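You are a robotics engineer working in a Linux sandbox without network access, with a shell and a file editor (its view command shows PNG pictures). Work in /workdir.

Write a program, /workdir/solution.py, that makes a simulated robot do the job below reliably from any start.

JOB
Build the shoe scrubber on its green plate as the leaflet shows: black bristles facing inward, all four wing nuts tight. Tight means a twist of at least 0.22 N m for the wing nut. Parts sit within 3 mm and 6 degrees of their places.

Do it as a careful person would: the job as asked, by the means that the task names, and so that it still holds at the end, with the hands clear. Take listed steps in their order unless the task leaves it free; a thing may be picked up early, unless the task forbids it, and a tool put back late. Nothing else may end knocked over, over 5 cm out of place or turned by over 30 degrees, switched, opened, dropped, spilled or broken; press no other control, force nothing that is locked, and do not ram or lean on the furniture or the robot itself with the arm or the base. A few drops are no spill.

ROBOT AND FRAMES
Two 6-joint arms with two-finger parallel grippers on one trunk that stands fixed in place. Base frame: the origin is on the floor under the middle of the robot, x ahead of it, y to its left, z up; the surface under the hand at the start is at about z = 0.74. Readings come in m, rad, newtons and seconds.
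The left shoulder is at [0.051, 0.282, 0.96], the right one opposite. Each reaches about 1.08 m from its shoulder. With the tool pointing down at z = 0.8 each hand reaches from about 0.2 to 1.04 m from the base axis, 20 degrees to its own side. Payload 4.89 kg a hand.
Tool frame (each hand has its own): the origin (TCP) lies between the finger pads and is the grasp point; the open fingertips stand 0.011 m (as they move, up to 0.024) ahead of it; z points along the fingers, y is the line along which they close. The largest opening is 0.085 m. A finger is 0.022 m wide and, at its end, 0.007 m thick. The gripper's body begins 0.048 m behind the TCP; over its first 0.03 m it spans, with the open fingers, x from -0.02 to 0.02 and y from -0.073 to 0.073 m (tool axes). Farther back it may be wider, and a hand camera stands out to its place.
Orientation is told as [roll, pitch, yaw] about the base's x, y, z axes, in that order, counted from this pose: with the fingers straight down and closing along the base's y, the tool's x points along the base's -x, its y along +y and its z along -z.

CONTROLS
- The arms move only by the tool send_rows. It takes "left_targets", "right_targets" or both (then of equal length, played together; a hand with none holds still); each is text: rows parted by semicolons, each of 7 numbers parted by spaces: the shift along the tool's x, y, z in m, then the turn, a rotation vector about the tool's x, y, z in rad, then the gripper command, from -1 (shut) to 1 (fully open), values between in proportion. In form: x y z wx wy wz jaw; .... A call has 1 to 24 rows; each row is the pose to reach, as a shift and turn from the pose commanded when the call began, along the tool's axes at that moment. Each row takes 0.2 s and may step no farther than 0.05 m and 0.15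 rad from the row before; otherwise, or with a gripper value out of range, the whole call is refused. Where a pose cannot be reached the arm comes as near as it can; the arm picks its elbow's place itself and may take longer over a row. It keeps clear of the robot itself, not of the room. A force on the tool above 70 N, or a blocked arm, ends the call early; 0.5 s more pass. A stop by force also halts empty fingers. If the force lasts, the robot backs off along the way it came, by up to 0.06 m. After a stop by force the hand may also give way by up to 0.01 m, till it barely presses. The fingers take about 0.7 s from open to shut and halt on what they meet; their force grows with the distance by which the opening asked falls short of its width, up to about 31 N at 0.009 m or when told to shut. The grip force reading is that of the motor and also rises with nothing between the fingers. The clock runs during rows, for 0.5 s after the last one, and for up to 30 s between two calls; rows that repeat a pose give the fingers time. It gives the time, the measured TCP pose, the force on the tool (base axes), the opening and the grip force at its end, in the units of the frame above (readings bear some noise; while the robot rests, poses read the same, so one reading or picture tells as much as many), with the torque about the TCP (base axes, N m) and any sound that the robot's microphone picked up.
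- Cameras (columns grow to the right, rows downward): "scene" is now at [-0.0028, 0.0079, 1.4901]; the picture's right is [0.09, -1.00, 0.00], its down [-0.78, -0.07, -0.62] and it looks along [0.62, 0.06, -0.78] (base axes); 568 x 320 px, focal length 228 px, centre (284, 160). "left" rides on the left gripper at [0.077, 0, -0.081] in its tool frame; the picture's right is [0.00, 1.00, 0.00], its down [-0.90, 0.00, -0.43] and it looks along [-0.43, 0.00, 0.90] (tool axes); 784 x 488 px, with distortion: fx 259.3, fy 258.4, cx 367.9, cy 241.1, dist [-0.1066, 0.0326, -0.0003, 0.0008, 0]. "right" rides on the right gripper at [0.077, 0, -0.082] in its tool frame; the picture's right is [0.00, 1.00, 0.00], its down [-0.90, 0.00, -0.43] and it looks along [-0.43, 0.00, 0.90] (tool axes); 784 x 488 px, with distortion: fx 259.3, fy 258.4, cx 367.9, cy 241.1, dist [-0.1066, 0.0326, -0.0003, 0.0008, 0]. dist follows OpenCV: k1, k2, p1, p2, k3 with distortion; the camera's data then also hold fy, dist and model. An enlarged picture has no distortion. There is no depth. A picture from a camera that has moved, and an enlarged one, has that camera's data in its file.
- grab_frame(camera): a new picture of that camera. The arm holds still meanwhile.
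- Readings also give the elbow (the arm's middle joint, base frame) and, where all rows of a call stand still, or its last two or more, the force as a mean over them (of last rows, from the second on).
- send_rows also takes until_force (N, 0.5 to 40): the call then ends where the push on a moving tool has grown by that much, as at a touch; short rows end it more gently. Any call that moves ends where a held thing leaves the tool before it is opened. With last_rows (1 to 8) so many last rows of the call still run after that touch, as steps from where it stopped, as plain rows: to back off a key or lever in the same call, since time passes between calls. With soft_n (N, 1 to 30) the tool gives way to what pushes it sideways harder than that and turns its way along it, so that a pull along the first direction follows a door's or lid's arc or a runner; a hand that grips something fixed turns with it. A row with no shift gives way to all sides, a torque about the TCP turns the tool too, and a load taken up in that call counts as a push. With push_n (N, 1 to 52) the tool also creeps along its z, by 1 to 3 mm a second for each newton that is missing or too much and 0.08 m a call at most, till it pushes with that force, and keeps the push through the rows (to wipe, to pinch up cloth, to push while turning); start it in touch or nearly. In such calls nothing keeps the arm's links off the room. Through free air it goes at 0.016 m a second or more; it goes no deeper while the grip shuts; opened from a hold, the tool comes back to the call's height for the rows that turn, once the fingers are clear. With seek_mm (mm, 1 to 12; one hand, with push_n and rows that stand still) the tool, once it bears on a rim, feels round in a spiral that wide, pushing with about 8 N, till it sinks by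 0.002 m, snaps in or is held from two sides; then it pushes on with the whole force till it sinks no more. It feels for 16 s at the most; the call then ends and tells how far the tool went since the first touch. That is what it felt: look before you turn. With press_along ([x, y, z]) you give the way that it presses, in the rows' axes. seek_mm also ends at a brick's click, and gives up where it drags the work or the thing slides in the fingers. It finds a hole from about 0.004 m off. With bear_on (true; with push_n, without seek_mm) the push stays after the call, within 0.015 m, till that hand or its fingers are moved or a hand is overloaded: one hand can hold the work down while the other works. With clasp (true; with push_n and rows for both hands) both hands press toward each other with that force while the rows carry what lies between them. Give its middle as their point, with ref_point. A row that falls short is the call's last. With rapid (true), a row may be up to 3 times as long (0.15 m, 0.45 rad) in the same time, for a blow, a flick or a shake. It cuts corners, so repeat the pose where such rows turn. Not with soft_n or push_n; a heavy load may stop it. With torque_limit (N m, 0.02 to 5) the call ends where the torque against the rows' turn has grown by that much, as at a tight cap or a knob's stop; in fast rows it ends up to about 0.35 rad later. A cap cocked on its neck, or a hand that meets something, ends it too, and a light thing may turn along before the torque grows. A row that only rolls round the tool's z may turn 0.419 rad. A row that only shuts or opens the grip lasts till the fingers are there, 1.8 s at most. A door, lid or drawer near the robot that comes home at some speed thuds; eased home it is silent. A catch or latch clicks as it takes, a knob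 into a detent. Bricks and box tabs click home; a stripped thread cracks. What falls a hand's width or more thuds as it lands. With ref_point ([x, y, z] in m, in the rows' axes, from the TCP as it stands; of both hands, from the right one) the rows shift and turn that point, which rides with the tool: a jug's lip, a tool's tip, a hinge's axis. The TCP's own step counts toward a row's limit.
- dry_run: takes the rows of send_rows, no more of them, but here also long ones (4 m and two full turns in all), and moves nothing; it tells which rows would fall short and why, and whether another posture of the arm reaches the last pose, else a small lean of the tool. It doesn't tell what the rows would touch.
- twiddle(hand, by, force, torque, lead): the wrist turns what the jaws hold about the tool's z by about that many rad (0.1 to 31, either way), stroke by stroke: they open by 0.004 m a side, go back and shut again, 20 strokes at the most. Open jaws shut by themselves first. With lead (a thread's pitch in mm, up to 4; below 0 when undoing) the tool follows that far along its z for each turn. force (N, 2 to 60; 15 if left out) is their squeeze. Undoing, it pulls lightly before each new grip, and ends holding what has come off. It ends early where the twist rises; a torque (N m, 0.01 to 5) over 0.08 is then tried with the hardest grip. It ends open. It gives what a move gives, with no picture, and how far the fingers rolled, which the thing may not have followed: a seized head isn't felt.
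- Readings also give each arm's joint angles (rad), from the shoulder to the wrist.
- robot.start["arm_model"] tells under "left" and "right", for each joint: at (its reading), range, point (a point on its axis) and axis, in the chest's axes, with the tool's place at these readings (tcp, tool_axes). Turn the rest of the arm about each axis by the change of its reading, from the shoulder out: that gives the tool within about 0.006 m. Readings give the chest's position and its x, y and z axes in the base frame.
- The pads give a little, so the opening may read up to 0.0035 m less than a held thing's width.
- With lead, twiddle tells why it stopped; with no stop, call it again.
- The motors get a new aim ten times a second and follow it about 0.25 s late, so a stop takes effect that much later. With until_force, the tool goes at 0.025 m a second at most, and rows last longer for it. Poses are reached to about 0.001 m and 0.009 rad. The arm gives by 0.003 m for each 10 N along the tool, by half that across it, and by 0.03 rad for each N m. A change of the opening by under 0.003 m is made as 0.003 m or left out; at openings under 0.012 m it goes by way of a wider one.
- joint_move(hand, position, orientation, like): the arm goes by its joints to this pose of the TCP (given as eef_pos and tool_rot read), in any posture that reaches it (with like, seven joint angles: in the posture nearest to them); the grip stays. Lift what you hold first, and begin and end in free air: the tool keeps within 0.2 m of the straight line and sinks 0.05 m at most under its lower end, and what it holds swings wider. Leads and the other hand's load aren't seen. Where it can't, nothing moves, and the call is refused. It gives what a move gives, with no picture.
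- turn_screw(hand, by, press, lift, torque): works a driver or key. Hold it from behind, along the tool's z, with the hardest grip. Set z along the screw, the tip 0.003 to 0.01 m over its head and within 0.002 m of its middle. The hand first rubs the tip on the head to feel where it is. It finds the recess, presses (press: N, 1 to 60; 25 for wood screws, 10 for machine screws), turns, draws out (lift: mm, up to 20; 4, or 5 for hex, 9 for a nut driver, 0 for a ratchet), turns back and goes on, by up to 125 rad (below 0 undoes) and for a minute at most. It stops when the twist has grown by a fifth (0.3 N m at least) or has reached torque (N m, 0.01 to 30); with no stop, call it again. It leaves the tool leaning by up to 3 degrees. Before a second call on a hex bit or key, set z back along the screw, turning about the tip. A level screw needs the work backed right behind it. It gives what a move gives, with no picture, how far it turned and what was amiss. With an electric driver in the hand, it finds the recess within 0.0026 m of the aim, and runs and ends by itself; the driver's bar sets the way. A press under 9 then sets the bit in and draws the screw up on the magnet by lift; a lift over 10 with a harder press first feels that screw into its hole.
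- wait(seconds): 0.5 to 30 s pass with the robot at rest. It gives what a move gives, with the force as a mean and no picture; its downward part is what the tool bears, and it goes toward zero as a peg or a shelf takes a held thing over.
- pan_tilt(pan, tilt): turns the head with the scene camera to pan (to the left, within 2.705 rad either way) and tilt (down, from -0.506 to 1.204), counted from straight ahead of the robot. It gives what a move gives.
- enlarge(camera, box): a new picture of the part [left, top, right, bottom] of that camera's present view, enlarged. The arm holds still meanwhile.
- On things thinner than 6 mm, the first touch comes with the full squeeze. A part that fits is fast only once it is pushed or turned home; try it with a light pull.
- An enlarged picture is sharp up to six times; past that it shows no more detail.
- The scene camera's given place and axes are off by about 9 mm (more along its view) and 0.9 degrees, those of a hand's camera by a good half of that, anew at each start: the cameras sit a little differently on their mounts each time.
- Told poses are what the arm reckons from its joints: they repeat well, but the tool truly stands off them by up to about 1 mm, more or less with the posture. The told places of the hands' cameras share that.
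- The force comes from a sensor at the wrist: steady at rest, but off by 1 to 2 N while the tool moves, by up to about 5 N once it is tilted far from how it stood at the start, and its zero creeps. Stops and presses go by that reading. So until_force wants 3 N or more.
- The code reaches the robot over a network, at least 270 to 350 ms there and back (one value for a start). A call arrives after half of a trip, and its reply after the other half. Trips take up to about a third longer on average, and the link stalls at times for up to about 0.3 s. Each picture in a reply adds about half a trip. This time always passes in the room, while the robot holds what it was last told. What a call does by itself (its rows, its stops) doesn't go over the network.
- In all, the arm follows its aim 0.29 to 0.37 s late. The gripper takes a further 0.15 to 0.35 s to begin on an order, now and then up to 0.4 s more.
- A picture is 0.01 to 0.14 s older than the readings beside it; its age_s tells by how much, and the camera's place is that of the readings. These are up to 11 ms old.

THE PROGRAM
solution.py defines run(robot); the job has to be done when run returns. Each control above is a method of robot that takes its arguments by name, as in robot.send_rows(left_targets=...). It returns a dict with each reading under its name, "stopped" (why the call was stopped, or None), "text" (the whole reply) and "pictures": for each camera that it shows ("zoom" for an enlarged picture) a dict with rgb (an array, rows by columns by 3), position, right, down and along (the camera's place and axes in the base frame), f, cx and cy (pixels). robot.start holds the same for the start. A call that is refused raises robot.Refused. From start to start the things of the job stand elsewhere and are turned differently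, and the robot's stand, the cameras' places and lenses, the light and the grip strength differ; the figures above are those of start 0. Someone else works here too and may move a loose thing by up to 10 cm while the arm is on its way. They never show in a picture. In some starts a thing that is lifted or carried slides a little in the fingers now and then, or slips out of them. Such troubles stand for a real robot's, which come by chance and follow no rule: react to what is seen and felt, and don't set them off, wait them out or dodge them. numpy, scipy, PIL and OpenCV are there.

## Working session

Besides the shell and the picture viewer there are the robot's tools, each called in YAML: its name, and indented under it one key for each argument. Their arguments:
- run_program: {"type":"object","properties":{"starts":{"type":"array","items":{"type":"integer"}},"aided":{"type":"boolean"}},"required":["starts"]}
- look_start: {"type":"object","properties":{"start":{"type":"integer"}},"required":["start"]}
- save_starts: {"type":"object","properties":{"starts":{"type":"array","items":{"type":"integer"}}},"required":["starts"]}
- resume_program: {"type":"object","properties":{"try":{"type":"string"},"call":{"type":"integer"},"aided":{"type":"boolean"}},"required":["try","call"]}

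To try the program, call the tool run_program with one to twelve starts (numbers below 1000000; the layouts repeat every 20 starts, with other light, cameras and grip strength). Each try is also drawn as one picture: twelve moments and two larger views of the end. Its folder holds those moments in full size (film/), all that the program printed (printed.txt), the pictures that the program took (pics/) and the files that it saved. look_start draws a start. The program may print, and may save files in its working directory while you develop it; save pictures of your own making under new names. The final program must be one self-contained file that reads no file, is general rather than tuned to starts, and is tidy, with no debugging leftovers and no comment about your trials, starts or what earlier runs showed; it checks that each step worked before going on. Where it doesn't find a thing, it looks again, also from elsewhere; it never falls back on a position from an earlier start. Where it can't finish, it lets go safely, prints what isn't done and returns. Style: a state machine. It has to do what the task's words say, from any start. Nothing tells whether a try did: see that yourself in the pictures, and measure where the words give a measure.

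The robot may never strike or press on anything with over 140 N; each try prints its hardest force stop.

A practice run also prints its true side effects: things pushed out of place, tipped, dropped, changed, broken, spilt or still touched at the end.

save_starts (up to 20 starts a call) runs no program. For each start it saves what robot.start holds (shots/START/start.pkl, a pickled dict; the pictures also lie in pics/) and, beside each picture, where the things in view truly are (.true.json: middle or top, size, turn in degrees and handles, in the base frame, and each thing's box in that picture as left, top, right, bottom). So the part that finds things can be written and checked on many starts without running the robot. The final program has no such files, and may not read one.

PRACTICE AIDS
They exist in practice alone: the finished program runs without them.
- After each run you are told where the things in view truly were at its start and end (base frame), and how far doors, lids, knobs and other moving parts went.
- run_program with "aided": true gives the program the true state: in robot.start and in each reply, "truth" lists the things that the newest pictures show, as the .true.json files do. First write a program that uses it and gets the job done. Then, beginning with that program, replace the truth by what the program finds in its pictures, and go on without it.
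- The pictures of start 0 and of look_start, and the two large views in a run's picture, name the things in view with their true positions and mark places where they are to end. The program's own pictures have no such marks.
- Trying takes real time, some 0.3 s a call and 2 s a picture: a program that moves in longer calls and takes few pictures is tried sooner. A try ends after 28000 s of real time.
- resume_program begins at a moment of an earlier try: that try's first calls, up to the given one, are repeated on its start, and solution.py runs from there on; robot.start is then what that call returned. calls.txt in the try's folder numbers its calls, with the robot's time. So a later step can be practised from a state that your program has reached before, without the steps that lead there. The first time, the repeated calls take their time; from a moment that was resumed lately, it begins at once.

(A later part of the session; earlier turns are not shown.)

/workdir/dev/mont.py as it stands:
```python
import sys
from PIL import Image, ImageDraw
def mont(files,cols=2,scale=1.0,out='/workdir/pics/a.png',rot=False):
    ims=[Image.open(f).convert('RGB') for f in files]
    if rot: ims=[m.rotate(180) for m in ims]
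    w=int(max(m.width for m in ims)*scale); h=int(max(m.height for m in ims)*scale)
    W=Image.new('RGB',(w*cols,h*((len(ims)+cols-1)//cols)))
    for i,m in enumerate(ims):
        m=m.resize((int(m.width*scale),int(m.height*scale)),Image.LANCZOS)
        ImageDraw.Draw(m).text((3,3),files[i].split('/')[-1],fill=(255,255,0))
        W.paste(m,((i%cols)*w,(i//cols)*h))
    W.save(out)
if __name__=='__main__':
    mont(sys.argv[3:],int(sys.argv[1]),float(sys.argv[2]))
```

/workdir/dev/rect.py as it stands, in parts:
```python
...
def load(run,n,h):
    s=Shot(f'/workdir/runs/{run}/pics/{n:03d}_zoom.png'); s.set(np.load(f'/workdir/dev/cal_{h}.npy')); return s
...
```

run_program:
  starts: [1,2,3,4,5,6,9,10,12]

```text
start 1: the program ran to its end; ended at 96 s after 50 calls; force stops 0; side effects: none; picture: runs/009_start1/film.png
truly, at the start (base frame, m): green scrubber plate middle [0.61, 0.006, 0.789], turned -91.0 degrees; red bottom brush middle [0.683, 0.193, 0.769], turned -85.0 degrees; red bottom brush middle [0.678, 0.257, 0.769], turned -85.0 degrees; red bottom brush middle [0.673, 0.32, 0.769], turned -85.0 degrees; scraper bar middle [0.665, 0.39, 0.766], turned 5.0 degrees; black side brush middle [0.672, -0.18, 0.764], turned -90.0 degrees; scraper bar middle [0.759, -0.431, 0.746], turned -179.0 degrees; black side brush middle [0.715, -0.28, 0.764], turned 107.0 degrees; spacer sleeve middle [0.523, 0.283, 0.764], turned 166.0 degrees; spacer sleeve middle [0.409, 0.184, 0.755], turned 164.0 degrees; spacer sleeve middle [0.409, 0.263, 0.755], turned -107.0 degrees; spacer sleeve middle [0.47, 0.313, 0.755], turned -5.0 degrees; wing nut middle [0.49, -0.205, 0.748], turned -33.0 degrees; wing nut middle [0.449, -0.29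, 0.748], turned -168.0 degrees; wing nut middle [0.518, -0.425, 0.748], turned -146.0 degrees; wing nut middle [0.471, -0.364, 0.748], turned 108.0 degrees
truly, at the end (base frame, m): green scrubber plate middle [0.61, 0.006, 0.789], turned -91.0 degrees; red bottom brush middle [0.683, 0.193, 0.769], turned -85.0 degrees; red bottom brush middle [0.678, 0.257, 0.769], turned -85.0 degrees; red bottom brush middle [0.673, 0.32, 0.769], turned -85.0 degrees; scraper bar middle [0.665, 0.39, 0.766], turned 5.0 degrees; black side brush middle [0.672, -0.18, 0.764], turned -90.0 degrees; scraper bar middle [0.759, -0.431, 0.746], turned -179.0 degrees; black side brush middle [0.715, -0.28, 0.764], turned 107.0 degrees; spacer sleeve middle [0.523, 0.283, 0.764], turned 166.0 degrees; spacer sleeve middle [0.409, 0.184, 0.755], turned 164.0 degrees; spacer sleeve middle [0.409, 0.263, 0.755], turned -107.0 degrees; spacer sleeve middle [0.47, 0.313, 0.755], turned -5.0 degrees; wing nut middle [0.49, -0.205, 0.748], turned -33.0 degrees; wing nut middle [0.449, -0.29, 0.748], turned -168.0 degrees; wing nut middle [0.518, -0.425, 0.748], turned -146.0 degrees; wing nut middle [0.471, -0.364, 0.748], turned 108.0 degrees
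park stopped in row 14 (left hand): the arm was blocked; the commanded pose is now the measured one
park None
scene [ 0.60081935 -0.00379749] [0.23470099 0.21070682] 1.5219105428770752
None 0 [-0.003 -0.002  0.002  0.005 -0.005 -0.   ] [ 0.8 -0.2  0.7 -6.6  2.   3. ]
hand [0.6076622  0.00554042] [0.23987561 0.23030052] 1.5513083792021327
[np.float32(246.62386), np.float32(12.904897)]
None 0 [-0.    -0.    -0.001  0.002  0.004  0.002] [-0.1  0.4  0.1 -2.8  2.7  1.5]
None 0 [-0.003 -0.001 -0.001 -0.006 -0.005  0.001] [ 0.1 -0.1  0.7 -3.  -4.1  4.8]
None 0 [ 0.001  0.001 -0.005 -0.007  0.003  0.   ] [ 0.6  0.5  0.1  4.  -2.   0. ]
None 0 [-0.002  0.001 -0.004 -0.008 -0.002 -0.002] [-0.1 -0.3  1.1 -4.1 -0.6  0. ]
None 0 [-0.     0.005 -0.008 -0.01   0.002  0.004] [ 0.8  0.3 -0.1  5.  -2.4  2.5]
left fix [-2.37  5.11  4.47 -6.59  4.05 -0.41] plate [0.609  0.0046 0.7409 0.     0.     1.552 ] misfit 0.29891004563892004
survey 0 None
survey 0 None
survey 0 None
survey 0 None
park stopped in row 10 (left hand): the arm was blocked (forearm on something outside); the commanded pose is now the measured one
None 0 [-0.004  0.001 -0.004 -0.003 -0.002  0.002] [ 1.9  0.5  0.7  1.3 -0.  -4.9]
hand [0.61794883 0.00848717] [0.23292236 0.22456576] 1.5513264886975453
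[np.float32(372.30814), np.float32(17.189703)]
None 0 [-0.005  0.003 -0.006 -0.006 -0.006  0.002] [ 1.1 -1.9  0.3 -4.3 -1.7 -6.2]
None 0 [-0.003  0.001 -0.004 -0.003 -0.002  0.002] [ 2.   0.2  1.2  1.1  0.1 -1.9]
None 0 [-0.002  0.002 -0.007 -0.008  0.003  0.002] [ 2.2  0.  -0.6 -5.1  0.  -3.4]
None 0 [-0.004  0.004 -0.008 -0.004 -0.006  0.003] [ 0.4  2.9  0.6  4.   3.4 -6.7]
None 0 [-0.004  0.001 -0.004  0.001 -0.001 -0.003] [ 2.8  0.6  0.6  0.5  2.  -1.6]
right fix [-1.03 -0.66 -8.58 -5.17 -1.9   4.94] plate [0.6092 0.0074 0.739  0.     0.     1.5434] misfit 0.24865548551629924
survey 0 None
survey 0 None
survey 0 None
survey 0 None
park None

start 2: the program ran to its end; ended at 98 s after 50 calls; force stops 0; side effects: none; picture: runs/009_start2/film.png
truly, at the start (base frame, m): green scrubber plate middle [0.691, 0.067, 0.789], turned 3.0 degrees; red bottom brush middle [0.772, 0.232, 0.769], turned -90.0 degrees; red bottom brush middle [0.772, 0.296, 0.769], turned -90.0 degrees; red bottom brush middle [0.772, 0.36, 0.769], turned -90.0 degrees; scraper bar middle [0.831, 0.442, 0.766], turned 179.0 degrees; black side brush middle [0.772, -0.13, 0.764], turned -90.0 degrees; scraper bar middle [0.797, -0.338, 0.766], turned -158.0 degrees; black side brush middle [0.85, -0.222, 0.764], turned -106.0 degrees; spacer sleeve middle [0.483, 0.243, 0.755], turned 23.0 degrees; spacer sleeve middle [0.558, 0.273, 0.755], turned 150.0 degrees; spacer sleeve middle [0.571, 0.409, 0.749], turned 96.0 degrees; spacer sleeve middle [0.605, 0.335, 0.764], turned -160.0 degrees; wing nut middle [0.554, -0.128, 0.748], turned -166.0 degrees; wing nut middle [0.554, -0.316, 0.748], turned -145.0 degrees; wing nut middle [0.619, -0.24, 0.757],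 turned -125.0 degrees; wing nut middle [0.63, -0.313, 0.76], turned 0.0 degrees
truly, at the end (base frame, m): green scrubber plate middle [0.691, 0.067, 0.789], turned 3.0 degrees; red bottom brush middle [0.772, 0.232, 0.769], turned -90.0 degrees; red bottom brush middle [0.772, 0.296, 0.769], turned -90.0 degrees; red bottom brush middle [0.772, 0.36, 0.769], turned -90.0 degrees; scraper bar middle [0.831, 0.442, 0.766], turned 179.0 degrees; black side brush middle [0.772, -0.13, 0.764], turned -90.0 degrees; scraper bar middle [0.797, -0.338, 0.766], turned -158.0 degrees; black side brush middle [0.85, -0.222, 0.764], turned -106.0 degrees; spacer sleeve middle [0.483, 0.243, 0.755], turned 23.0 degrees; spacer sleeve middle [0.558, 0.273, 0.755], turned 150.0 degrees; spacer sleeve middle [0.571, 0.409, 0.749], turned 96.0 degrees; spacer sleeve middle [0.605, 0.335, 0.764], turned -160.0 degrees; wing nut middle [0.554, -0.128, 0.748], turned -166.0 degrees; wing nut middle [0.554, -0.316, 0.748], turned -145.0 degrees; wing nut middle [0.619, -0.24, 0.757], turned -125.0 degrees; wing nut middle [0.63, -0.313, 0.76], turned 0.0 degrees
park None
park None
scene [0.67504168 0.07067789] [0.2229352  0.20380852] 0.07744103768587017
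None 0 [-0.    -0.001  0.002  0.006  0.001  0.   ] [-0.2  0.1 -0.2  0.   4.   0. ]
hand [0.69058996 0.07224891] [0.24664477 0.21491843] 0.05544909032886216
[np.float32(298.0362), np.float32(8.0502825)]
None 0 [-0.001  0.001 -0.001 -0.002 -0.003 -0.002] [-0.2  0.1 -0.   0.1 -2.7 -0.7]
None 0 [ 0.     0.    -0.     0.    -0.003  0.   ] [ 0.2  0.6 -0.3 -3.4 -1.1 -0.8]
None 0 [0.002 0.002 0.001 0.    0.003 0.   ] [-0.3  0.6 -0.2  1.   2.  -1.7]
None 0 [ 0.001 -0.001 -0.001 -0.001 -0.    -0.   ] [ 0.2  0.3  0.4 -0.1  1.4  0.3]
None 0 [ 0.001 -0.001  0.001  0.002  0.    -0.001] [-0.1  0.1 -0.   0.3 -0.7 -0.1]
left fix [-7.17  1.27  1.05 -8.92  1.88  9.77] plate [0.691  0.0662 0.7409 0.     0.     0.049 ] misfit 0.20622925831306924
survey 0 None
survey 0 None
survey 0 None
survey 0 None
park None
None 0 [-0.001 -0.     0.     0.002 -0.002 -0.003] [ 0.7  0.2 -0.2  2.3  2.   2. ]
hand [0.70170969 0.05979877] [0.25593141 0.22177653] 0.05483519424689607
[np.float32(297.51465), np.float32(8.70028)]
None 0 [ 0.002  0.001 -0.     0.     0.004 -0.001] [-0.2 -0.3  0.3  0.9  2.2  1.5]
None 0 [-0.002  0.001 -0.003 -0.004 -0.002 -0.004] [ 0.6  0.1 -0.2  1.6 -2.8  2.3]
None 0 [-0.001 -0.003  0.002  0.005 -0.002 -0.001] [-0.4  0.3  0.   3.   0.   0. ]
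None 0 [-0.001  0.001 -0.001  0.002 -0.001 -0.001] [ 0.7  0.5 -0.3 -0.9  1.4 -0.3]
None 0 [-0.001 -0.     0.004  0.004 -0.002 -0.004] [ 0.  -0.  -0.6  1.2 -0.2  2. ]
right fix [ 5.5  -5.67  5.56  0.49  4.95  5.14] plate [0.6922 0.0676 0.7406 0.     0.     0.0538] misfit 0.3393653480114767
survey 0 None
survey 0 None
survey 0 None
survey 0 None
park None

start 3: the program ran to its end; ended at 96 s after 50 calls; force stops 0; side effects: none; picture: runs/009_start3/film.png
truly, at the start (base frame, m): green scrubber plate middle [0.636, 0.057, 0.789], turned -84.0 degrees; red bottom brush middle [0.672, 0.232, 0.769], turned -90.0 degrees; red bottom brush middle [0.672, 0.296, 0.769], turned -90.0 degrees; red bottom brush middle [0.672, 0.36, 0.769], turned -90.0 degrees; scraper bar middle [0.717, 0.404, 0.766], turned -1.0 degrees; black side brush middle [0.672, -0.13, 0.764], turned -90.0 degrees; scraper bar middle [0.765, -0.384, 0.746], turned 179.0 degrees; black side brush middle [0.672, -0.22, 0.764], turned -90.0 degrees; spacer sleeve middle [0.369, 0.276, 0.755], turned 131.0 degrees; spacer sleeve middle [0.57, 0.417, 0.764], turned 20.0 degrees; spacer sleeve middle [0.46, 0.308, 0.755], turned 137.0 degrees; spacer sleeve middle [0.534, 0.406, 0.764], turned -170.0 degrees; wing nut middle [0.44, -0.162, 0.748], turned 57.0 degrees; wing nut middle [0.458, -0.344, 0.748], turned 6.0 degrees; wing nut middle [0.493, -0.255, 0.748], turned 179.0 degrees; wing nut middle [0.457, -0.219, 0.748], turned -3.0 degrees
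truly, at the end (base frame, m): green scrubber plate middle [0.636, 0.057, 0.789], turned -84.0 degrees; red bottom brush middle [0.672, 0.232, 0.769], turned -90.0 degrees; red bottom brush middle [0.672, 0.296, 0.769], turned -90.0 degrees; red bottom brush middle [0.672, 0.36, 0.769], turned -90.0 degrees; scraper bar middle [0.717, 0.404, 0.766], turned -1.0 degrees; black side brush middle [0.672, -0.13, 0.764], turned -90.0 degrees; scraper bar middle [0.765, -0.384, 0.746], turned 179.0 degrees; black side brush middle [0.672, -0.22, 0.764], turned -90.0 degrees; spacer sleeve middle [0.369, 0.276, 0.755], turned 131.0 degrees; spacer sleeve middle [0.57, 0.417, 0.764], turned 20.0 degrees; spacer sleeve middle [0.46, 0.308, 0.755], turned 137.0 degrees; spacer sleeve middle [0.534, 0.406, 0.764], turned -170.0 degrees; wing nut middle [0.44, -0.162, 0.748], turned 57.0 degrees; wing nut middle [0.458, -0.344, 0.748], turned 6.0 degrees; wing nut middle [0.493, -0.255, 0.748], turned 179.0 degrees; wing nut middle [0.457, -0.219, 0.748], turned -3.0 degrees
park None
park None
scene [0.6311577  0.03531023] [0.20643879 0.23353666] 0.09789496374027618
None 0 [-0.001  0.001 -0.003 -0.002 -0.001 -0.003] [ 0.7 -0.2  0.5 -0.3 -0.  -2. ]
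hand [0.64610064 0.05525053] [0.23218741 0.24000525] 0.0966835749841832
[np.float32(9.877781), np.float32(209.35382)]
None 0 [ 0.001  0.002 -0.002 -0.002  0.003  0.001] [ 0.2  0.2 -0.1  0.2  2.5  0.5]
None 0 [ 0.     0.001 -0.004 -0.005  0.001  0.003] [-0.  -0.2 -0.2  2.  -2.3  4. ]
None 0 [0.001 0.002 0.002 0.004 0.002 0.001] [-0.1 -0.1 -0.2  1.   3.   1.7]
None 0 [-0.001 -0.001  0.001  0.001 -0.002  0.002] [-0.2  0.  -0.  -0.1  1.9  3.4]
None 0 [ 0.001  0.002  0.001  0.005  0.003 -0.002] [ 0.4  0.3 -0.3 -0.4  3.9 -1.9]
left fix [ 1.63 -4.18 -0.65 -3.47 -0.43  2.29] plate [0.6354 0.0561 0.7401 0.     0.     1.6709] misfit 0.2851036361484535
survey 0 None
survey 0 None
survey 0 None
survey 0 None
park None
None 0 [-0.002 -0.001  0.001  0.003 -0.004 -0.001] [ 0.4 -0.1  0.3  3.  -0.   0. ]
hand [0.6341123  0.05650393] [0.22043799 0.23296122] 0.09592962575720336
[np.float32(14.048019), np.float32(378.01215)]
None 0 [ 0.001  0.001 -0.002 -0.001  0.001  0.002] [-0.5  0.3 -0.7 -0.2  0.5 -0.8]
None 0 [ 0.001 -0.001 -0.003 -0.004  0.001  0.003] [ 0.  -0.5 -0.  -0.8 -1.2 -1.4]
None 0 [-0.     0.    -0.002 -0.002  0.    -0.003] [-0.6 -0.4 -0.  -1.4 -2.   4.3]
None 0 [ 0.     0.002 -0.001  0.     0.003  0.002] [ 0.5 -0.2  0.1 -1.9 -0.6 -0. ]
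None 0 [ 0.001 -0.     0.002  0.005  0.001 -0.   ] [-0.2 -0.4 -0.6  1.9  1.5  0.5]
right fix [ 1.99  7.71 -3.29 -6.45 -2.97 -2.9 ] plate [0.6374 0.0562 0.7396 0.     0.     1.6673] misfit 0.2660290259056744
survey 0 None
survey 0 None
survey 0 None
survey 0 None
park None

start 4: the program ran to its end; ended at 96 s after 50 calls; force stops 0; side effects: none; picture: runs/009_start4/film.png
truly, at the start (base frame, m): green scrubber plate middle [0.696, 0.111, 0.789], turned -6.0 degrees; red bottom brush middle [0.822, 0.282, 0.769], turned -90.0 degrees; red bottom brush middle [0.822, 0.346, 0.769], turned -90.0 degrees; red bottom brush middle [0.822, 0.41, 0.769], turned -90.0 degrees; scraper bar middle [0.817, 0.465, 0.766], turned -177.0 degrees; black side brush middle [0.822, -0.08, 0.764], turned -90.0 degrees; scraper bar middle [0.821, -0.303, 0.765], turned -53.0 degrees; black side brush middle [0.915, -0.15, 0.764], turned -91.0 degrees; spacer sleeve middle [0.613, 0.285, 0.755], turned 89.0 degrees; spacer sleeve middle [0.657, 0.348, 0.764], turned 78.0 degrees; spacer sleeve middle [0.609, 0.337, 0.755], turned 79.0 degrees; spacer sleeve middle [0.556, 0.31, 0.755], turned -138.0 degrees; wing nut middle [0.628, -0.065, 0.748], turned -113.0 degrees; wing nut middle [0.624, -0.32, 0.748], turned 148.0 degrees; wing nut middle [0.585, -0.191, 0.748], turned 80.0 degrees; wing nut middle [0.618, -0.137, 0.748], turned -25.0 degrees
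truly, at the end (base frame, m): green scrubber plate middle [0.696, 0.111, 0.789], turned -6.0 degrees; red bottom brush middle [0.822, 0.282, 0.769], turned -90.0 degrees; red bottom brush middle [0.822, 0.346, 0.769], turned -90.0 degrees; red bottom brush middle [0.822, 0.41, 0.769], turned -90.0 degrees; scraper bar middle [0.817, 0.465, 0.766], turned -177.0 degrees; black side brush middle [0.822, -0.08, 0.764], turned -90.0 degrees; scraper bar middle [0.821, -0.303, 0.765], turned -53.0 degrees; black side brush middle [0.915, -0.15, 0.764], turned -91.0 degrees; spacer sleeve middle [0.613, 0.285, 0.755], turned 89.0 degrees; spacer sleeve middle [0.657, 0.348, 0.764], turned 78.0 degrees; spacer sleeve middle [0.609, 0.337, 0.755], turned 79.0 degrees; spacer sleeve middle [0.556, 0.31, 0.755], turned -138.0 degrees; wing nut middle [0.628, -0.065, 0.748], turned -113.0 degrees; wing nut middle [0.624, -0.32, 0.748], turned 148.0 degrees; wing nut middle [0.585, -0.191, 0.748], turned 80.0 degrees; wing nut middle [0.618, -0.137, 0.748], turned -25.0 degrees
park None
park None
scene [0.70316941 0.10939405] [0.20669985 0.23442668] 1.4774729037699583
None 0 [ 0.001  0.    -0.001 -0.001  0.     0.003] [ 0.   0.6  0.3  0.3 -0.   2. ]
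hand [0.70464659 0.11527278] [0.21306503 0.25043362] 1.4657697755176597
[np.float32(6.6437483), np.float32(306.06613)]
None 0 [0.001 0.    0.001 0.001 0.003 0.003] [ 0.1 -0.1  0.  -1.8  2.9  3.5]
None 0 [-0.004 -0.    -0.001 -0.002 -0.005 -0.001] [ 0.1 -0.5  0.6 -5.  -1.4  3.6]
None 0 [-0.002  0.     0.     0.001 -0.    -0.001] [ 0.1 -0.4  0.4 -2.   2.   0. ]
None 0 [ 0.002 -0.002  0.002  0.003  0.002 -0.001] [ 0.2 -0.1  0.5  2.8 -0.3 -1.9]
None 0 [-0.    -0.002  0.002  0.002  0.     0.001] [ 0.3 -0.7  0.7 -1.5  1.   1.4]
left fix [-0.98 -0.68 -5.14  1.72 -5.22 -3.85] plate [0.6947 0.1124 0.7409 0.     0.     3.0365] misfit 0.322717195547053
survey 0 None
survey 0 None
survey 0 None
survey 0 None
park None
None 0 [ 0.     0.002 -0.002 -0.001  0.     0.002] [ 0.3 -0.1  0.3  1.7 -0.  -2. ]
hand [0.69827312 0.10980906] [0.21058682 0.24204096] 1.4690075136129235
[np.float32(8.970965), np.float32(457.55243)]
None 0 [-0.    -0.001  0.003  0.003 -0.     0.001] [ 0.2  0.1  0.3  2.9 -0.6  0. ]
None 0 [-0.    -0.    -0.     0.001 -0.    -0.001] [ 0.2  0.1  0.2 -0.8  1.6 -0.2]
None 0 [ 0.001  0.003 -0.005 -0.005  0.002  0.001] [ 0.4  0.1 -0.8 -3.  -4.   1.7]
None 0 [ 0.001  0.001 -0.     0.003  0.004  0.005] [ 0.4  0.7  0.7 -5.   0.6 -5.3]
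None 0 [ 0.001 -0.006  0.01   0.009 -0.002  0.001] [ 0.1  0.4  0.5  4.5  3.  -1.9]
right fix [ 0.63  1.13 -4.52 -9.4  -4.05  3.09] plate [0.6972 0.1094 0.7395 0.     0.     3.0356] misfit 0.3287278138969108
survey 0 None
survey 0 None
survey 0 None
survey 0 None
park None

start 5: the program ran to its end; ended at 93 s after 50 calls; force stops 0; side effects: none; picture: runs/009_start5/film.png
truly, at the start (base frame, m): green scrubber plate middle [0.735, -0.046, 0.789], turned -91.0 degrees; red bottom brush middle [0.778, 0.133, 0.769], turned -86.0 degrees; red bottom brush middle [0.774, 0.197, 0.769], turned -86.0 degrees; red bottom brush middle [0.769, 0.261, 0.769], turned -86.0 degrees; scraper bar middle [0.847, 0.357, 0.766], turned -160.0 degrees; black side brush middle [0.772, -0.245, 0.764], turned -102.0 degrees; scraper bar middle [0.77, -0.42, 0.766], turned 0.0 degrees; black side brush middle [0.872, -0.366, 0.764], turned 91.0 degrees; spacer sleeve middle [0.582, 0.196, 0.749], turned 93.0 degrees; spacer sleeve middle [0.664, 0.296, 0.764], turned -175.0 degrees; spacer sleeve middle [0.582, 0.176, 0.749], turned 98.0 degrees; spacer sleeve middle [0.636, 0.128, 0.764], turned -86.0 degrees; wing nut middle [0.57, -0.284, 0.748], turned -92.0 degrees; wing nut middle [0.553, -0.456, 0.748], turned 46.0 degrees; wing nut middle [0.534, -0.228, 0.748], turned -81.0 degrees; wing nut middle [0.612, -0.46, 0.748], turned -176.0 degrees
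truly, at the end (base frame, m): green scrubber plate middle [0.735, -0.046, 0.789], turned -91.0 degrees; red bottom brush middle [0.778, 0.133, 0.769], turned -86.0 degrees; red bottom brush middle [0.774, 0.197, 0.769], turned -86.0 degrees; red bottom brush middle [0.769, 0.261, 0.769], turned -86.0 degrees; scraper bar middle [0.847, 0.357, 0.766], turned -160.0 degrees; black side brush middle [0.772, -0.245, 0.764], turned -102.0 degrees; scraper bar middle [0.77, -0.42, 0.766], turned 0.0 degrees; black side brush middle [0.872, -0.366, 0.764], turned 91.0 degrees; spacer sleeve middle [0.582, 0.196, 0.749], turned 93.0 degrees; spacer sleeve middle [0.664, 0.296, 0.764], turned -175.0 degrees; spacer sleeve middle [0.582, 0.176, 0.749], turned 98.0 degrees; spacer sleeve middle [0.636, 0.128, 0.764], turned -86.0 degrees; wing nut middle [0.57, -0.284, 0.748], turned -92.0 degrees; wing nut middle [0.553, -0.456, 0.748], turned 46.0 degrees; wing nut middle [0.534, -0.228, 0.748], turned -81.0 degrees; wing nut middle [0.612, -0.46, 0.748], turned -176.0 degrees
park stopped in row 11 (left hand): the arm was blocked (forearm on something outside); the commanded pose is now the measured one
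park None
scene [ 0.74322963 -0.05042955] [0.22675131 0.19285384] 1.5667581756340094
None 0 [-0.     0.    -0.002  0.     0.002 -0.001] [ 0.6 -0.1  0.3  0.   2.   0. ]
hand [ 0.73698992 -0.05039006] [0.23842712 0.22654854] 1.550781073306297
[np.float32(461.2873), np.float32(15.310903)]
None 0 [ 0.    -0.     0.004  0.003  0.001 -0.   ] [-0.4 -0.3 -0.6 -0.9 -0.6 -0. ]
None 0 [-0.    -0.     0.002  0.001 -0.004 -0.001] [ 0.   0.1 -0.  -3.4 -1.1 -0.8]
None 0 [-0.001 -0.001  0.001  0.002  0.    -0.003] [-0.3  0.1  0.1 -1.  -0.  -1.7]
None 0 [-0.    -0.002  0.008  0.008  0.002  0.002] [-0.1  0.8 -0.7  2.9  1.2  1.3]
None 0 [ 0.001 -0.003  0.006  0.005  0.003  0.001] [-0.  -0.1 -0.1  0.3  3.2  0.9]
left fix [ 6.19  4.21  2.04  0.05 -3.71 -8.13] plate [ 0.7355 -0.0466  0.7409  0.      0.      1.553 ] misfit 0.14503776711390834
survey 0 None
survey 0 None
survey 0 None
survey 0 None
park stopped in row 9 (left hand): the arm was blocked; the commanded pose is now the measured one
None 0 [-0.005  0.007 -0.009 -0.004 -0.003 -0.002] [ 3.2  2.7 -1.2  1.5 -2.  -3. ]
hand [ 0.73718572 -0.04997036] [0.24246402 0.23229878] 1.5457536909585
[np.float32(385.5126), np.float32(15.857032)]
None 0 [-0.002  0.007 -0.006 -0.005  0.     0.   ] [ 2.  -2.  -1.9 -4.2  1.  -3.8]
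None 0 [-0.004  0.006 -0.008 -0.004  0.001  0.002] [ 1.9  2.6 -0.3 -2.1 -1.9 -4.9]
None 0 [-0.004  0.007 -0.005 -0.002 -0.002 -0.004] [ 1.9  1.9 -3.3 -2.  -3.  -0. ]
None 0 [-0.004  0.007 -0.009 -0.006  0.003  0.002] [-1.9  3.5 -1.3 -0.  -4.5 -5.5]
None 0 [-0.004  0.007 -0.007 -0.004 -0.    -0.003] [ 2.4  2.  -2.5 -1.  -4.3 -2. ]
right fix [ 3.54  0.23  7.35 -1.7   4.89 -5.16] plate [ 0.7333 -0.0458  0.7396  0.      0.      1.5507] misfit 0.30647865427675564
survey 0 None
survey 0 None
survey 0 None
survey 0 None
park None

start 6: the program ran to its end; ended at 96 s after 50 calls; force stops 0; side effects: none; picture: runs/009_start6/film.png
truly, at the start (base frame, m): green scrubber plate middle [0.57, 0.006, 0.789], turned -92.0 degrees; red bottom brush middle [0.622, 0.182, 0.769], turned -90.0 degrees; red bottom brush middle [0.622, 0.246, 0.769], turned -90.0 degrees; red bottom brush middle [0.622, 0.31, 0.769], turned -90.0 degrees; scraper bar middle [0.62, 0.38, 0.766], turned 0.0 degrees; black side brush middle [0.622, -0.18, 0.764], turned -90.0 degrees; scraper bar middle [0.62, -0.37, 0.766], turned 0.0 degrees; black side brush middle [0.622, -0.27, 0.764], turned -90.0 degrees; spacer sleeve middle [0.42, 0.344, 0.749], turned 96.0 degrees; spacer sleeve middle [0.379, 0.188, 0.755], turned 19.0 degrees; spacer sleeve middle [0.396, 0.367, 0.755], turned 49.0 degrees; spacer sleeve middle [0.359, 0.232, 0.755], turned 88.0 degrees; wing nut middle [0.433, -0.404, 0.748], turned 46.0 degrees; wing nut middle [0.382, -0.292, 0.748], turned 118.0 degrees; wing nut middle [0.464, -0.23, 0.757], turned 165.0 degrees; wing nut middle [0.425, -0.279, 0.748], turned 69.0 degrees
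truly, at the end (base frame, m): green scrubber plate middle [0.57, 0.006, 0.789], turned -92.0 degrees; red bottom brush middle [0.622, 0.182, 0.769], turned -90.0 degrees; red bottom brush middle [0.622, 0.246, 0.769], turned -90.0 degrees; red bottom brush middle [0.622, 0.31, 0.769], turned -90.0 degrees; scraper bar middle [0.62, 0.38, 0.766], turned 0.0 degrees; black side brush middle [0.622, -0.18, 0.764], turned -90.0 degrees; scraper bar middle [0.62, -0.37, 0.766], turned 0.0 degrees; black side brush middle [0.622, -0.27, 0.764], turned -90.0 degrees; spacer sleeve middle [0.42, 0.344, 0.749], turned 96.0 degrees; spacer sleeve middle [0.379, 0.188, 0.755], turned 19.0 degrees; spacer sleeve middle [0.396, 0.367, 0.755], turned 49.0 degrees; spacer sleeve middle [0.359, 0.232, 0.755], turned 88.0 degrees; wing nut middle [0.433, -0.404, 0.748], turned 46.0 degrees; wing nut middle [0.382, -0.292, 0.748], turned 118.0 degrees; wing nut middle [0.464, -0.23, 0.757], turned 165.0 degrees; wing nut middle [0.425, -0.279, 0.748], turned 69.0 degrees
park stopped in row 18 (left hand): the arm was blocked (forearm on something outside); the commanded pose is now the measured one
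park None
scene [ 0.56610841 -0.01268197] [0.22849645 0.19631082] 1.5197794813727936
None 0 [-0.001 -0.002  0.003  0.002 -0.     0.003] [ 0.3 -0.7  0.1 -1.4  1.   4. ]
hand [0.5739547 0.0140708] [0.24474734 0.2321533 ] 1.5282585868094425
[np.float32(285.4152), np.float32(17.082914)]
None 0 [ 0.    -0.001  0.002  0.004 -0.     0.003] [-0.   0.3  0.3 -2.8 -2.3  2.2]
None 0 [-0.002 -0.001  0.002  0.001 -0.003 -0.005] [-0.1 -0.4 -0.2 -1.8 -0.8 -5.3]
None 0 [0.002 0.001 0.001 0.001 0.004 0.002] [ 0.1 -0.3 -0.5  1.5  2.  -0.9]
None 0 [ 0.    -0.001  0.002  0.005 -0.002 -0.002] [-0.4 -0.  -0.1  0.8  1.7 -1.7]
None 0 [-0.001 -0.002  0.004  0.003 -0.    -0.006] [-0.  -0.5 -0.1 -0.7  0.3 -3.8]
left fix [-4.53  3.54  4.43  5.3  -1.88 -2.24] plate [0.5691 0.0069 0.7406 0.     0.     1.5277] misfit 0.26520657158075006
survey 0 None
survey 0 None
survey 0 None
survey 0 None
park stopped in row 10 (left hand): the arm was blocked (forearm on something outside); the commanded pose is now the measured one
None 0 [-0.001 -0.001  0.007  0.006 -0.002 -0.003] [-0.   1.  -1.7  1.   2.  -0. ]
hand [0.58270049 0.00463156] [0.23884638 0.23080474] 1.5301912428125128
[np.float32(361.78146), np.float32(13.957022)]
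None 0 [-0.001  0.002 -0.001 -0.007 -0.001 -0.004] [ 0.5  0.8 -1.5 -7.1  1.9  3.4]
None 0 [-0.002  0.001  0.002  0.    -0.001 -0.004] [-0.7  1.6 -1.4 -0.6 -3.8 -0.3]
None 0 [ 0.     0.003 -0.001 -0.005  0.002 -0.003] [-0.4  0.4 -2.  -4.4 -3.   4.2]
None 0 [ 0.     0.001  0.    -0.002  0.002  0.002] [-0.6 -0.  -2.1  2.1 -5.  -2.4]
None 0 [-0.001 -0.     0.007  0.005 -0.001  0.001] [-0.6  0.1 -2.3  0.5 -0.9 -0.9]
right fix [ 1.41 -2.8  -1.88  2.64 -2.1   4.03] plate [0.5706 0.0062 0.7396 0.     0.     1.524 ] misfit 0.34877491078453665
survey 0 None
survey 0 None
survey 0 None
survey 0 None
park None

start 9: the program ran to its end; ended at 99 s after 50 calls; force stops 0; side effects: none; picture: runs/009_start9/film.png
truly, at the start (base frame, m): green scrubber plate middle [0.731, 0.067, 0.789], turned -1.0 degrees; red bottom brush middle [0.772, 0.232, 0.769], turned -90.0 degrees; red bottom brush middle [0.772, 0.296, 0.769], turned -90.0 degrees; red bottom brush middle [0.772, 0.36, 0.769], turned -90.0 degrees; scraper bar middle [0.77, 0.43, 0.766], turned 0.0 degrees; black side brush middle [0.772, -0.13, 0.764], turned -90.0 degrees; scraper bar middle [0.869, -0.339, 0.766], turned 34.0 degrees; black side brush middle [0.772, -0.22, 0.764], turned -90.0 degrees; spacer sleeve middle [0.631, 0.274, 0.764], turned 102.0 degrees; spacer sleeve middle [0.5, 0.43, 0.755], turned -83.0 degrees; spacer sleeve middle [0.467, 0.255, 0.755], turned -175.0 degrees; spacer sleeve middle [0.556, 0.322, 0.755], turned -67.0 degrees; wing nut middle [0.618, -0.358, 0.748], turned 9.0 degrees; wing nut middle [0.556, -0.293, 0.748], turned 168.0 degrees; wing nut middle [0.546, -0.117, 0.748], turned 166.0 degrees; wing nut middle [0.614, -0.274, 0.757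], turned 54.0 degrees
truly, at the end (base frame, m): green scrubber plate middle [0.731, 0.067, 0.789], turned -1.0 degrees; red bottom brush middle [0.772, 0.232, 0.769], turned -90.0 degrees; red bottom brush middle [0.772, 0.296, 0.769], turned -90.0 degrees; red bottom brush middle [0.772, 0.36, 0.769], turned -90.0 degrees; scraper bar middle [0.77, 0.43, 0.766], turned 0.0 degrees; black side brush middle [0.772, -0.13, 0.764], turned -90.0 degrees; scraper bar middle [0.869, -0.339, 0.766], turned 34.0 degrees; black side brush middle [0.772, -0.22, 0.764], turned -90.0 degrees; spacer sleeve middle [0.631, 0.274, 0.764], turned 102.0 degrees; spacer sleeve middle [0.5, 0.43, 0.755], turned -83.0 degrees; spacer sleeve middle [0.467, 0.255, 0.755], turned -175.0 degrees; spacer sleeve middle [0.556, 0.322, 0.755], turned -67.0 degrees; wing nut middle [0.618, -0.358, 0.748], turned 9.0 degrees; wing nut middle [0.556, -0.293, 0.748], turned 168.0 degrees; wing nut middle [0.546, -0.117, 0.748], turned 166.0 degrees; wing nut middle [0.614, -0.274, 0.757], turned 54.0 degrees
park None
park None
scene [0.74072295 0.05539887] [0.21040934 0.23653625] 1.529541564664588
None 0 [-0.001 -0.002  0.006  0.005 -0.002 -0.003] [-0.2 -0.1 -0.4 -3.3  1.  -2. ]
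hand [0.7414369  0.06738868] [0.21664107 0.25467855] 1.5480891500764449
[np.float32(9.219159), np.float32(270.56046)]
None 0 [-0.001  0.001  0.    -0.001 -0.005  0.003] [ 0.2 -0.1 -0.5  2.2 -5.3  2.7]
None 0 [-0.002  0.001 -0.    -0.001 -0.003 -0.001] [ 0.  -0.2 -0.4 -1.4 -1.1 -0.8]
None 0 [ 0.001  0.    -0.    -0.002 -0.     0.   ] [-0.3  0.7 -0.1 -1.  -2.  -1.7]
None 0 [-0.    -0.001  0.002  0.003 -0.004  0.003] [ 0.2 -0.3 -0.3 -1.1  3.9  3.7]
None 0 [ 0.001  0.001 -0.002 -0.004 -0.002  0.001] [-0.3  0.3  0.6 -0.9 -2.4 -1.5]
left fix [-2.   -2.53  0.44  2.4   0.99 -0.66] plate [0.7312 0.0655 0.7407 0.     0.     3.1206] misfit 0.22392217058335767
survey 0 None
survey 0 None
survey 0 None
survey 0 None
park None
None 0 [-0.001 -0.003  0.005  0.007  0.    -0.002] [ 0.9  0.1 -0.1  2.   5.  -0. ]
hand [0.73738039 0.06999157] [0.21311012 0.24982986] 1.5470667625339636
[np.float32(8.350456), np.float32(378.32227)]
None 0 [-0.002 -0.001  0.001 -0.    -0.005 -0.006] [ 0.2  0.2  0.2 -2.1 -3.   2.7]
None 0 [ 0.     0.    -0.002 -0.004  0.    -0.   ] [ 0.3  0.1  0.3 -0.8 -1.2 -1.4]
None 0 [-0.001  0.    -0.001 -0.     0.002  0.001] [ 0.3  0.1  0.2 -3.   0.  -1.7]
None 0 [-0.001 -0.     0.002  0.     0.     0.001] [-0.2 -0.   0.1  0.1 -0.8 -1. ]
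None 0 [-0.     0.003 -0.009 -0.008 -0.001 -0.001] [ 0.5 -0.2  0.2 -2.1 -1.4  1.3]
right fix [-4.11  0.79 -1.76 -0.11  4.85  3.12] plate [0.7307 0.0676 0.7394 0.     0.     3.1184] misfit 0.2155972871624446
survey 0 None
survey 0 None
survey 0 None
survey 0 None
park None

start 10: the program ran to its end; ended at 97 s after 50 calls; force stops 0; side effects: none; picture: runs/009_start10/film.png
truly, at the start (base frame, m): green scrubber plate middle [0.698, 0.042, 0.789], turned -90.0 degrees; red bottom brush middle [0.722, 0.232, 0.769], turned -90.0 degrees; red bottom brush middle [0.722, 0.296, 0.769], turned -90.0 degrees; red bottom brush middle [0.722, 0.36, 0.769], turned -90.0 degrees; scraper bar middle [0.752, 0.458, 0.766], turned 158.0 degrees; black side brush middle [0.722, -0.129, 0.764], turned -90.0 degrees; scraper bar middle [0.72, -0.32, 0.766], turned 0.0 degrees; black side brush middle [0.722, -0.219, 0.764], turned -90.0 degrees; spacer sleeve middle [0.507, 0.259, 0.755], turned 143.0 degrees; spacer sleeve middle [0.575, 0.41, 0.764], turned 132.0 degrees; spacer sleeve middle [0.383, 0.354, 0.755], turned 54.0 degrees; spacer sleeve middle [0.531, 0.352, 0.749], turned 93.0 degrees; wing nut middle [0.522, -0.295, 0.748], turned -115.0 degrees; wing nut middle [0.499, -0.149, 0.748], turned -121.0 degrees; wing nut middle [0.586, -0.387, 0.748], turned -141.0 degrees; wing nut middle [0.554, -0.137, 0.757], turned 93.0 degrees
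truly, at the end (base frame, m): green scrubber plate middle [0.698, 0.042, 0.789], turned -90.0 degrees; red bottom brush middle [0.722, 0.232, 0.769], turned -90.0 degrees; red bottom brush middle [0.722, 0.296, 0.769], turned -90.0 degrees; red bottom brush middle [0.722, 0.36, 0.769], turned -90.0 degrees; scraper bar middle [0.752, 0.458, 0.766], turned 158.0 degrees; black side brush middle [0.722, -0.129, 0.764], turned -90.0 degrees; scraper bar middle [0.72, -0.32, 0.766], turned 0.0 degrees; black side brush middle [0.722, -0.219, 0.764], turned -90.0 degrees; spacer sleeve middle [0.507, 0.259, 0.755], turned 143.0 degrees; spacer sleeve middle [0.575, 0.41, 0.764], turned 132.0 degrees; spacer sleeve middle [0.383, 0.354, 0.755], turned 54.0 degrees; spacer sleeve middle [0.531, 0.352, 0.749], turned 93.0 degrees; wing nut middle [0.522, -0.295, 0.748], turned -115.0 degrees; wing nut middle [0.499, -0.149, 0.748], turned -121.0 degrees; wing nut middle [0.586, -0.387, 0.748], turned -141.0 degrees; wing nut middle [0.554, -0.137, 0.757], turned 93.0 degrees
park None
park None
scene [0.72321182 0.03987399] [0.25228077 0.22918515] 1.56490980867944
None 0 [-0.    -0.004  0.008  0.009  0.    -0.006] [-0.1 -0.4  0.  -2.4  3.  -3. ]
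hand [0.70797497 0.04180774] [0.22826828 0.24372198] 0.007740696170748476
[np.float32(8.629491), np.float32(333.70935)]
None 0 [ 0.002 -0.001  0.003  0.004  0.002  0.   ] [-0.3 -0.2 -0.3 -2.9  0.2 -1.2]
None 0 [-0.    -0.001  0.003  0.001 -0.004  0.001] [-0.5 -0.  -0.2 -3.  -1.4  3.6]
None 0 [ 0.001  0.001 -0.004 -0.01   0.002  0.001] [-0.2  0.1 -0.3  2.  -5.   0. ]
None 0 [ 0.001  0.001 -0.     0.001  0.003  0.002] [ 0.3  0.2 -0.   2.8 -2.4 -1.3]
None 0 [ 0.    -0.002  0.002  0.002 -0.001 -0.002] [-0.4 -0.1 -0.  -0.2 -0.2 -2. ]
left fix [ 0.84 -3.61  2.01  1.95 -3.14  1.89] plate [0.6993 0.042  0.7413 0.     0.     1.5739] misfit 0.27274312467932843
survey 0 None
survey 0 None
survey 0 None
survey 0 None
park None
None 0 [-0.001 -0.     0.001  0.003 -0.004 -0.006] [ 0.2 -0.3 -0.3  3.6  0.   4. ]
hand [0.70823783 0.04189678] [0.23137541 0.2417322 ] 0.012011597207935543
[np.float32(16.75754), np.float32(385.58765)]
None 0 [-0.001 -0.002  0.006  0.005 -0.002 -0.005] [-0.2  0.9 -0.3  2.  -3.3  4.7]
None 0 [ 0.001  0.     0.     0.    -0.    -0.002] [-0.4 -0.5 -0.4  0.6 -1.8  2.7]
None 0 [ 0.002  0.002 -0.002 -0.003  0.003  0.002] [-0.4 -0.7 -0.2 -2.   1.   1.7]
None 0 [-0.001 -0.001  0.002  0.    -0.004  0.001] [ 0.3 -0.4 -0.2  2.1  2.2 -1.5]
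None 0 [0.001 0.    0.003 0.005 0.001 0.001] [-0.2 -1.   0.5 -0.3  3.2 -0.9]
right fix [-0.96 -7.06 -1.22 -8.67  1.71  9.81] plate [0.6968 0.0428 0.7402 0.     0.     1.5735] misfit 0.3336804229799289
survey 0 None
survey 0 None
survey 0 None
survey 0 None
park None

start 12: the program ran to its end; ended at 100 s after 50 calls; force stops 0; side effects: none; picture: runs/009_start12/film.png
truly, at the start (base frame, m): green scrubber plate middle [0.687, 0.051, 0.789], turned -91.0 degrees; red bottom brush middle [0.724, 0.233, 0.769], turned -89.0 degrees; red bottom brush middle [0.723, 0.297, 0.769], turned -89.0 degrees; red bottom brush middle [0.722, 0.361, 0.769], turned -89.0 degrees; scraper bar middle [0.607, 0.493, 0.746], turned -178.0 degrees; black side brush middle [0.722, -0.13, 0.764], turned -90.0 degrees; scraper bar middle [0.766, -0.317, 0.766], turned 163.0 degrees; black side brush middle [0.722, -0.22, 0.764], turned -90.0 degrees; spacer sleeve middle [0.396, 0.23, 0.755], turned 65.0 degrees; spacer sleeve middle [0.579, 0.386, 0.764], turned -43.0 degrees; spacer sleeve middle [0.576, 0.337, 0.764], turned 98.0 degrees; spacer sleeve middle [0.476, 0.375, 0.755], turned 166.0 degrees; wing nut middle [0.534, -0.117, 0.747], turned -43.0 degrees; wing nut middle [0.49, -0.178, 0.748], turned -30.0 degrees; wing nut middle [0.564, -0.21, 0.757], turned 107.0 degrees; wing nut middle [0.564, -0.374, 0.748], turned 53.0 degrees
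truly, at the end (base frame, m): green scrubber plate middle [0.687, 0.051, 0.789], turned -91.0 degrees; red bottom brush middle [0.724, 0.233, 0.769], turned -89.0 degrees; red bottom brush middle [0.723, 0.297, 0.769], turned -89.0 degrees; red bottom brush middle [0.722, 0.361, 0.769], turned -89.0 degrees; scraper bar middle [0.607, 0.493, 0.746], turned -178.0 degrees; black side brush middle [0.722, -0.13, 0.764], turned -90.0 degrees; scraper bar middle [0.766, -0.317, 0.766], turned 163.0 degrees; black side brush middle [0.722, -0.22, 0.764], turned -90.0 degrees; spacer sleeve middle [0.396, 0.23, 0.755], turned 65.0 degrees; spacer sleeve middle [0.579, 0.386, 0.764], turned -43.0 degrees; spacer sleeve middle [0.576, 0.337, 0.764], turned 98.0 degrees; spacer sleeve middle [0.476, 0.375, 0.755], turned 166.0 degrees; wing nut middle [0.534, -0.117, 0.747], turned -43.0 degrees; wing nut middle [0.49, -0.178, 0.748], turned -30.0 degrees; wing nut middle [0.564, -0.21, 0.757], turned 107.0 degrees; wing nut middle [0.564, -0.374, 0.748], turned 53.0 degrees
park None
park None
scene [0.67727631 0.04994542] [0.22570889 0.19804716] 1.5581003720882163
None 0 [-0.002 -0.002  0.005  0.009 -0.003 -0.   ] [ 0.6  0.2  0.1 -4.   5.   0. ]
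hand [0.69683439 0.05225644] [0.23629127 0.22801478] 1.561553959389831
[np.float32(272.00003), np.float32(19.413015)]
None 0 [ 0.002  0.002 -0.001  0.001  0.003 -0.005] [-0.5  0.2 -0.4 -1.   1.6 -5.4]
None 0 [ 0.002  0.001 -0.002 -0.004  0.001 -0.001] [-0.3  0.7 -0.1  1.6 -2.9 -0. ]
None 0 [ 0.002  0.001 -0.003 -0.004  0.     0.004] [-0.   0.7 -0.3  1.  -2.   1.7]
None 0 [ 0.     0.    -0.001 -0.    -0.001 -0.001] [ 0.4 -0.2  0.5  0.8  0.5 -0.8]
None 0 [ 0.     0.002 -0.006 -0.007  0.002 -0.002] [ 0.4 -0.4  0.5  2.3 -0.7 -4.1]
left fix [-1.    0.29 -5.84  3.3   0.68 -3.29] plate [0.6861 0.0512 0.7405 0.     0.     1.5622] misfit 0.23804119023404646
survey 0 None
survey 0 None
survey 0 None
survey 0 None
park None
None 0 [-0.001  0.001 -0.002 -0.002 -0.002 -0.001] [-0.   0.1 -0.3  0.  -2.   0. ]
hand [0.6923551  0.05047697] [0.23739557 0.22597645] 1.5582750754557255
[np.float32(314.84265), np.float32(11.570391)]
None 0 [-0.001 -0.003  0.005  0.007 -0.004 -0.004] [-0.1  0.4 -0.4  2.9 -5.   2.4]
None 0 [-0.    -0.    -0.002 -0.004  0.001  0.001] [-0.8 -0.2 -0.1 -1.8 -3.  -2.2]
None 0 [-0.     0.    -0.002 -0.006 -0.001 -0.002] [ 0.2  0.2 -0.1 -1.  -3.   1.7]
None 0 [-0.     0.002 -0.004 -0.008  0.     0.001] [ 0.1 -0.3  0.   4.1 -2.7 -0.7]
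None 0 [-0.001 -0.001  0.001 -0.001 -0.003 -0.002] [-0.4 -0.4  0.1  2.9 -2.4  1.5]
right fix [ 1.04 -0.52 -2.66 -5.    4.34 -2.11] plate [0.6863 0.0525 0.7397 0.     0.     1.5603] misfit 0.2399148510345734
survey 0 None
survey 0 None
survey 0 None
survey 0 None
park None
```

```bash
cd /workdir && cat lay.py && python3 -c "
import json
d=json.load(open('shots/0/pics/000_scene.true.json'))
print(json.dumps(d)[:3500])"
```

```text
import json,pickle
for s in range(20):
    d={}
    for c in ('scene','left','right'):
        for t in json.load(open(f'shots/{s}/pics/000_{c}.true.json'))['things']:
            d[(t['name'],tuple(t['centre']))]=t
    st=pickle.load(open(f'shots/{s}/start.pkl','rb'))
    print('== start',s,len(d),st['left_eef_pos'],st['right_eef_pos'],st['chest position'],st['head pan, tilt'])
    names={}
    for t in d.values(): names.setdefault(t['name'],[]).append(t)
    for n,ts in names.items():
        print('  ',n[:10],ts[0]['size'],' | '.join('%.3f %.3f %.3f y%d t%d'%(*t['centre'],t['yaw'],t['tilt']) for t in ts))
{"time_s": 0.0, "things": [{"name": "green scrubber plate", "centre": [0.612, 0.112, 0.789], "size": [0.24, 0.216, 0.098], "yaw": -92.0, "tilt": 0, "foot_top_z": [0.74, 0.838], "box": [242, 126, 305, 182]}, {"name": "red bottom brush", "centre": [0.672, 0.282, 0.769], "size": [0.032, 0.192, 0.04], "yaw": -90.0, "tilt": 0, "foot_top_z": [0.749, 0.789], "box": [230, 127, 247, 161]}, {"name": "red bottom brush", "centre": [0.672, 0.346, 0.769], "size": [0.032, 0.192, 0.04], "yaw": -90.0, "tilt": 0, "foot_top_z": [0.749, 0.789], "box": [215, 126, 234, 160]}, {"name": "red bottom brush", "centre": [0.672, 0.41, 0.769], "size": [0.032, 0.192, 0.04], "yaw": -90.0, "tilt": 0, "foot_top_z": [0.749, 0.789], "box": [200, 125, 221, 159]}, {"name": "scraper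 bar", "centre": [0.708, 0.513, 0.765], "size": [0.212, 0.02, 0.034], "yaw": 21.0, "tilt": 10, "foot_top_z": [0.74, 0.79], "box": [189, 120, 195, 151]}, {"name": "black side brush", "centre": [0.672, -0.08, 0.764], "size": [0.053, 0.2, 0.03], "yaw": -90.0, "tilt": 0, "foot_top_z": [0.749, 0.779], "box": [314, 129, 328, 168]}, {"name": "scraper bar", "centre": [0.67, -0.27, 0.766], "size": [0.212, 0.02, 0.034], "yaw": 0.0, "tilt": 0, "foot_top_z": [0.749, 0.783], "box": [360, 135, 371, 173]}, {"name": "black side brush", "centre": [0.671, -0.188, 0.764], "size": [0.053, 0.2, 0.03], "yaw": 75.0, "tilt": 0, "foot_top_z": [0.749, 0.779], "box": [337, 132, 358, 171]}, {"name": "spacer sleeve", "centre": [0.359, 0.348, 0.755], "size": [0.019, 0.019, 0.03], "yaw": -157.0, "tilt": 0, "foot_top_z": [0.74, 0.77], "box": [197, 200, 205, 209]}, {"name": "spacer sleeve", "centre": [0.473, 0.358, 0.755], "size": [0.019, 0.019, 0.03], "yaw": 9.0, "tilt": 0, "foot_top_z": [0.74, 0.77], "box": [205, 174, 212, 183]}, {"name": "spacer sleeve", "centre": [0.466, 0.313, 0.755], "size": [0.019, 0.019, 0.03], "yaw": -103.0, "tilt": 0, "foot_top_z": [0.74, 0.77], "box": [216, 177, 222, 185]}, {"name": "spacer sleeve", "centre": [0.535, 0.394, 0.764], "size": [0.019, 0.019, 0.03], "yaw": -105.0, "tilt": 0, "foot_top_z": [0.749, 0.779], "box": [201, 160, 207, 168]}, {"name": "wing nut", "centre": [0.495, -0.203, 0.748], "size": [0.039, 0.016, 0.022], "yaw": 13.0, "tilt": 86, "foot_top_z": [0.733, 0.763], "box": [350, 181, 357, 192]}, {"name": "wing nut", "centre": [0.474, -0.14, 0.748], "size": [0.039, 0.016, 0.022], "yaw": 91.0, "tilt": 90, "foot_top_z": [0.74, 0.756], "box": [331, 187, 342, 193]}, {"name": "wing nut", "centre": [0.527, -0.327, 0.748], "size": [0.039, 0.016, 0.022], "yaw": 149.0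, "tilt": 90, "foot_top_z": [0.74, 0.756], "box": [380, 178, 388, 186]}, {"name": "wing nut", "centre": [0.449, -0.258, 0.748], "size": [0.039, 0.016, 0.022], "yaw": 109.0, "tilt": 90, "foot_top_z": [0.74, 0.756], "box": [363, 195, 374, 202]}]}
```

```bash
cd /workdir && ls runs/009_start1 runs/009_start1/film && python3 dev/mont.py 2 1.6 shots/1/pics/000_scene.png shots/5/pics/000_scene.png shots/6/pics/000_scene.png shots/0/pics/000_scene.png; grep -n "" runs/009_start1/calls.txt | head -5 | cut -c1-300
```

```text
runs/009_start1:
calls.txt
data.pkl
film
film.png
pics
printed.txt
solution.py

runs/009_start1/film:
00_0s.png
01_7s.png
02_12s.png
03_21s.png
04_30s.png
05_42s.png
06_47s.png
07_65s.png
08_74s.png
09_80s.png
10_92s.png
11_96s.png
1:1 3.3 s send_rows
2:2 6.8 s send_rows
3:3 7.2 s grab_frame
4:4 7.7 s enlarge
5:5 12.0 s send_rows
```

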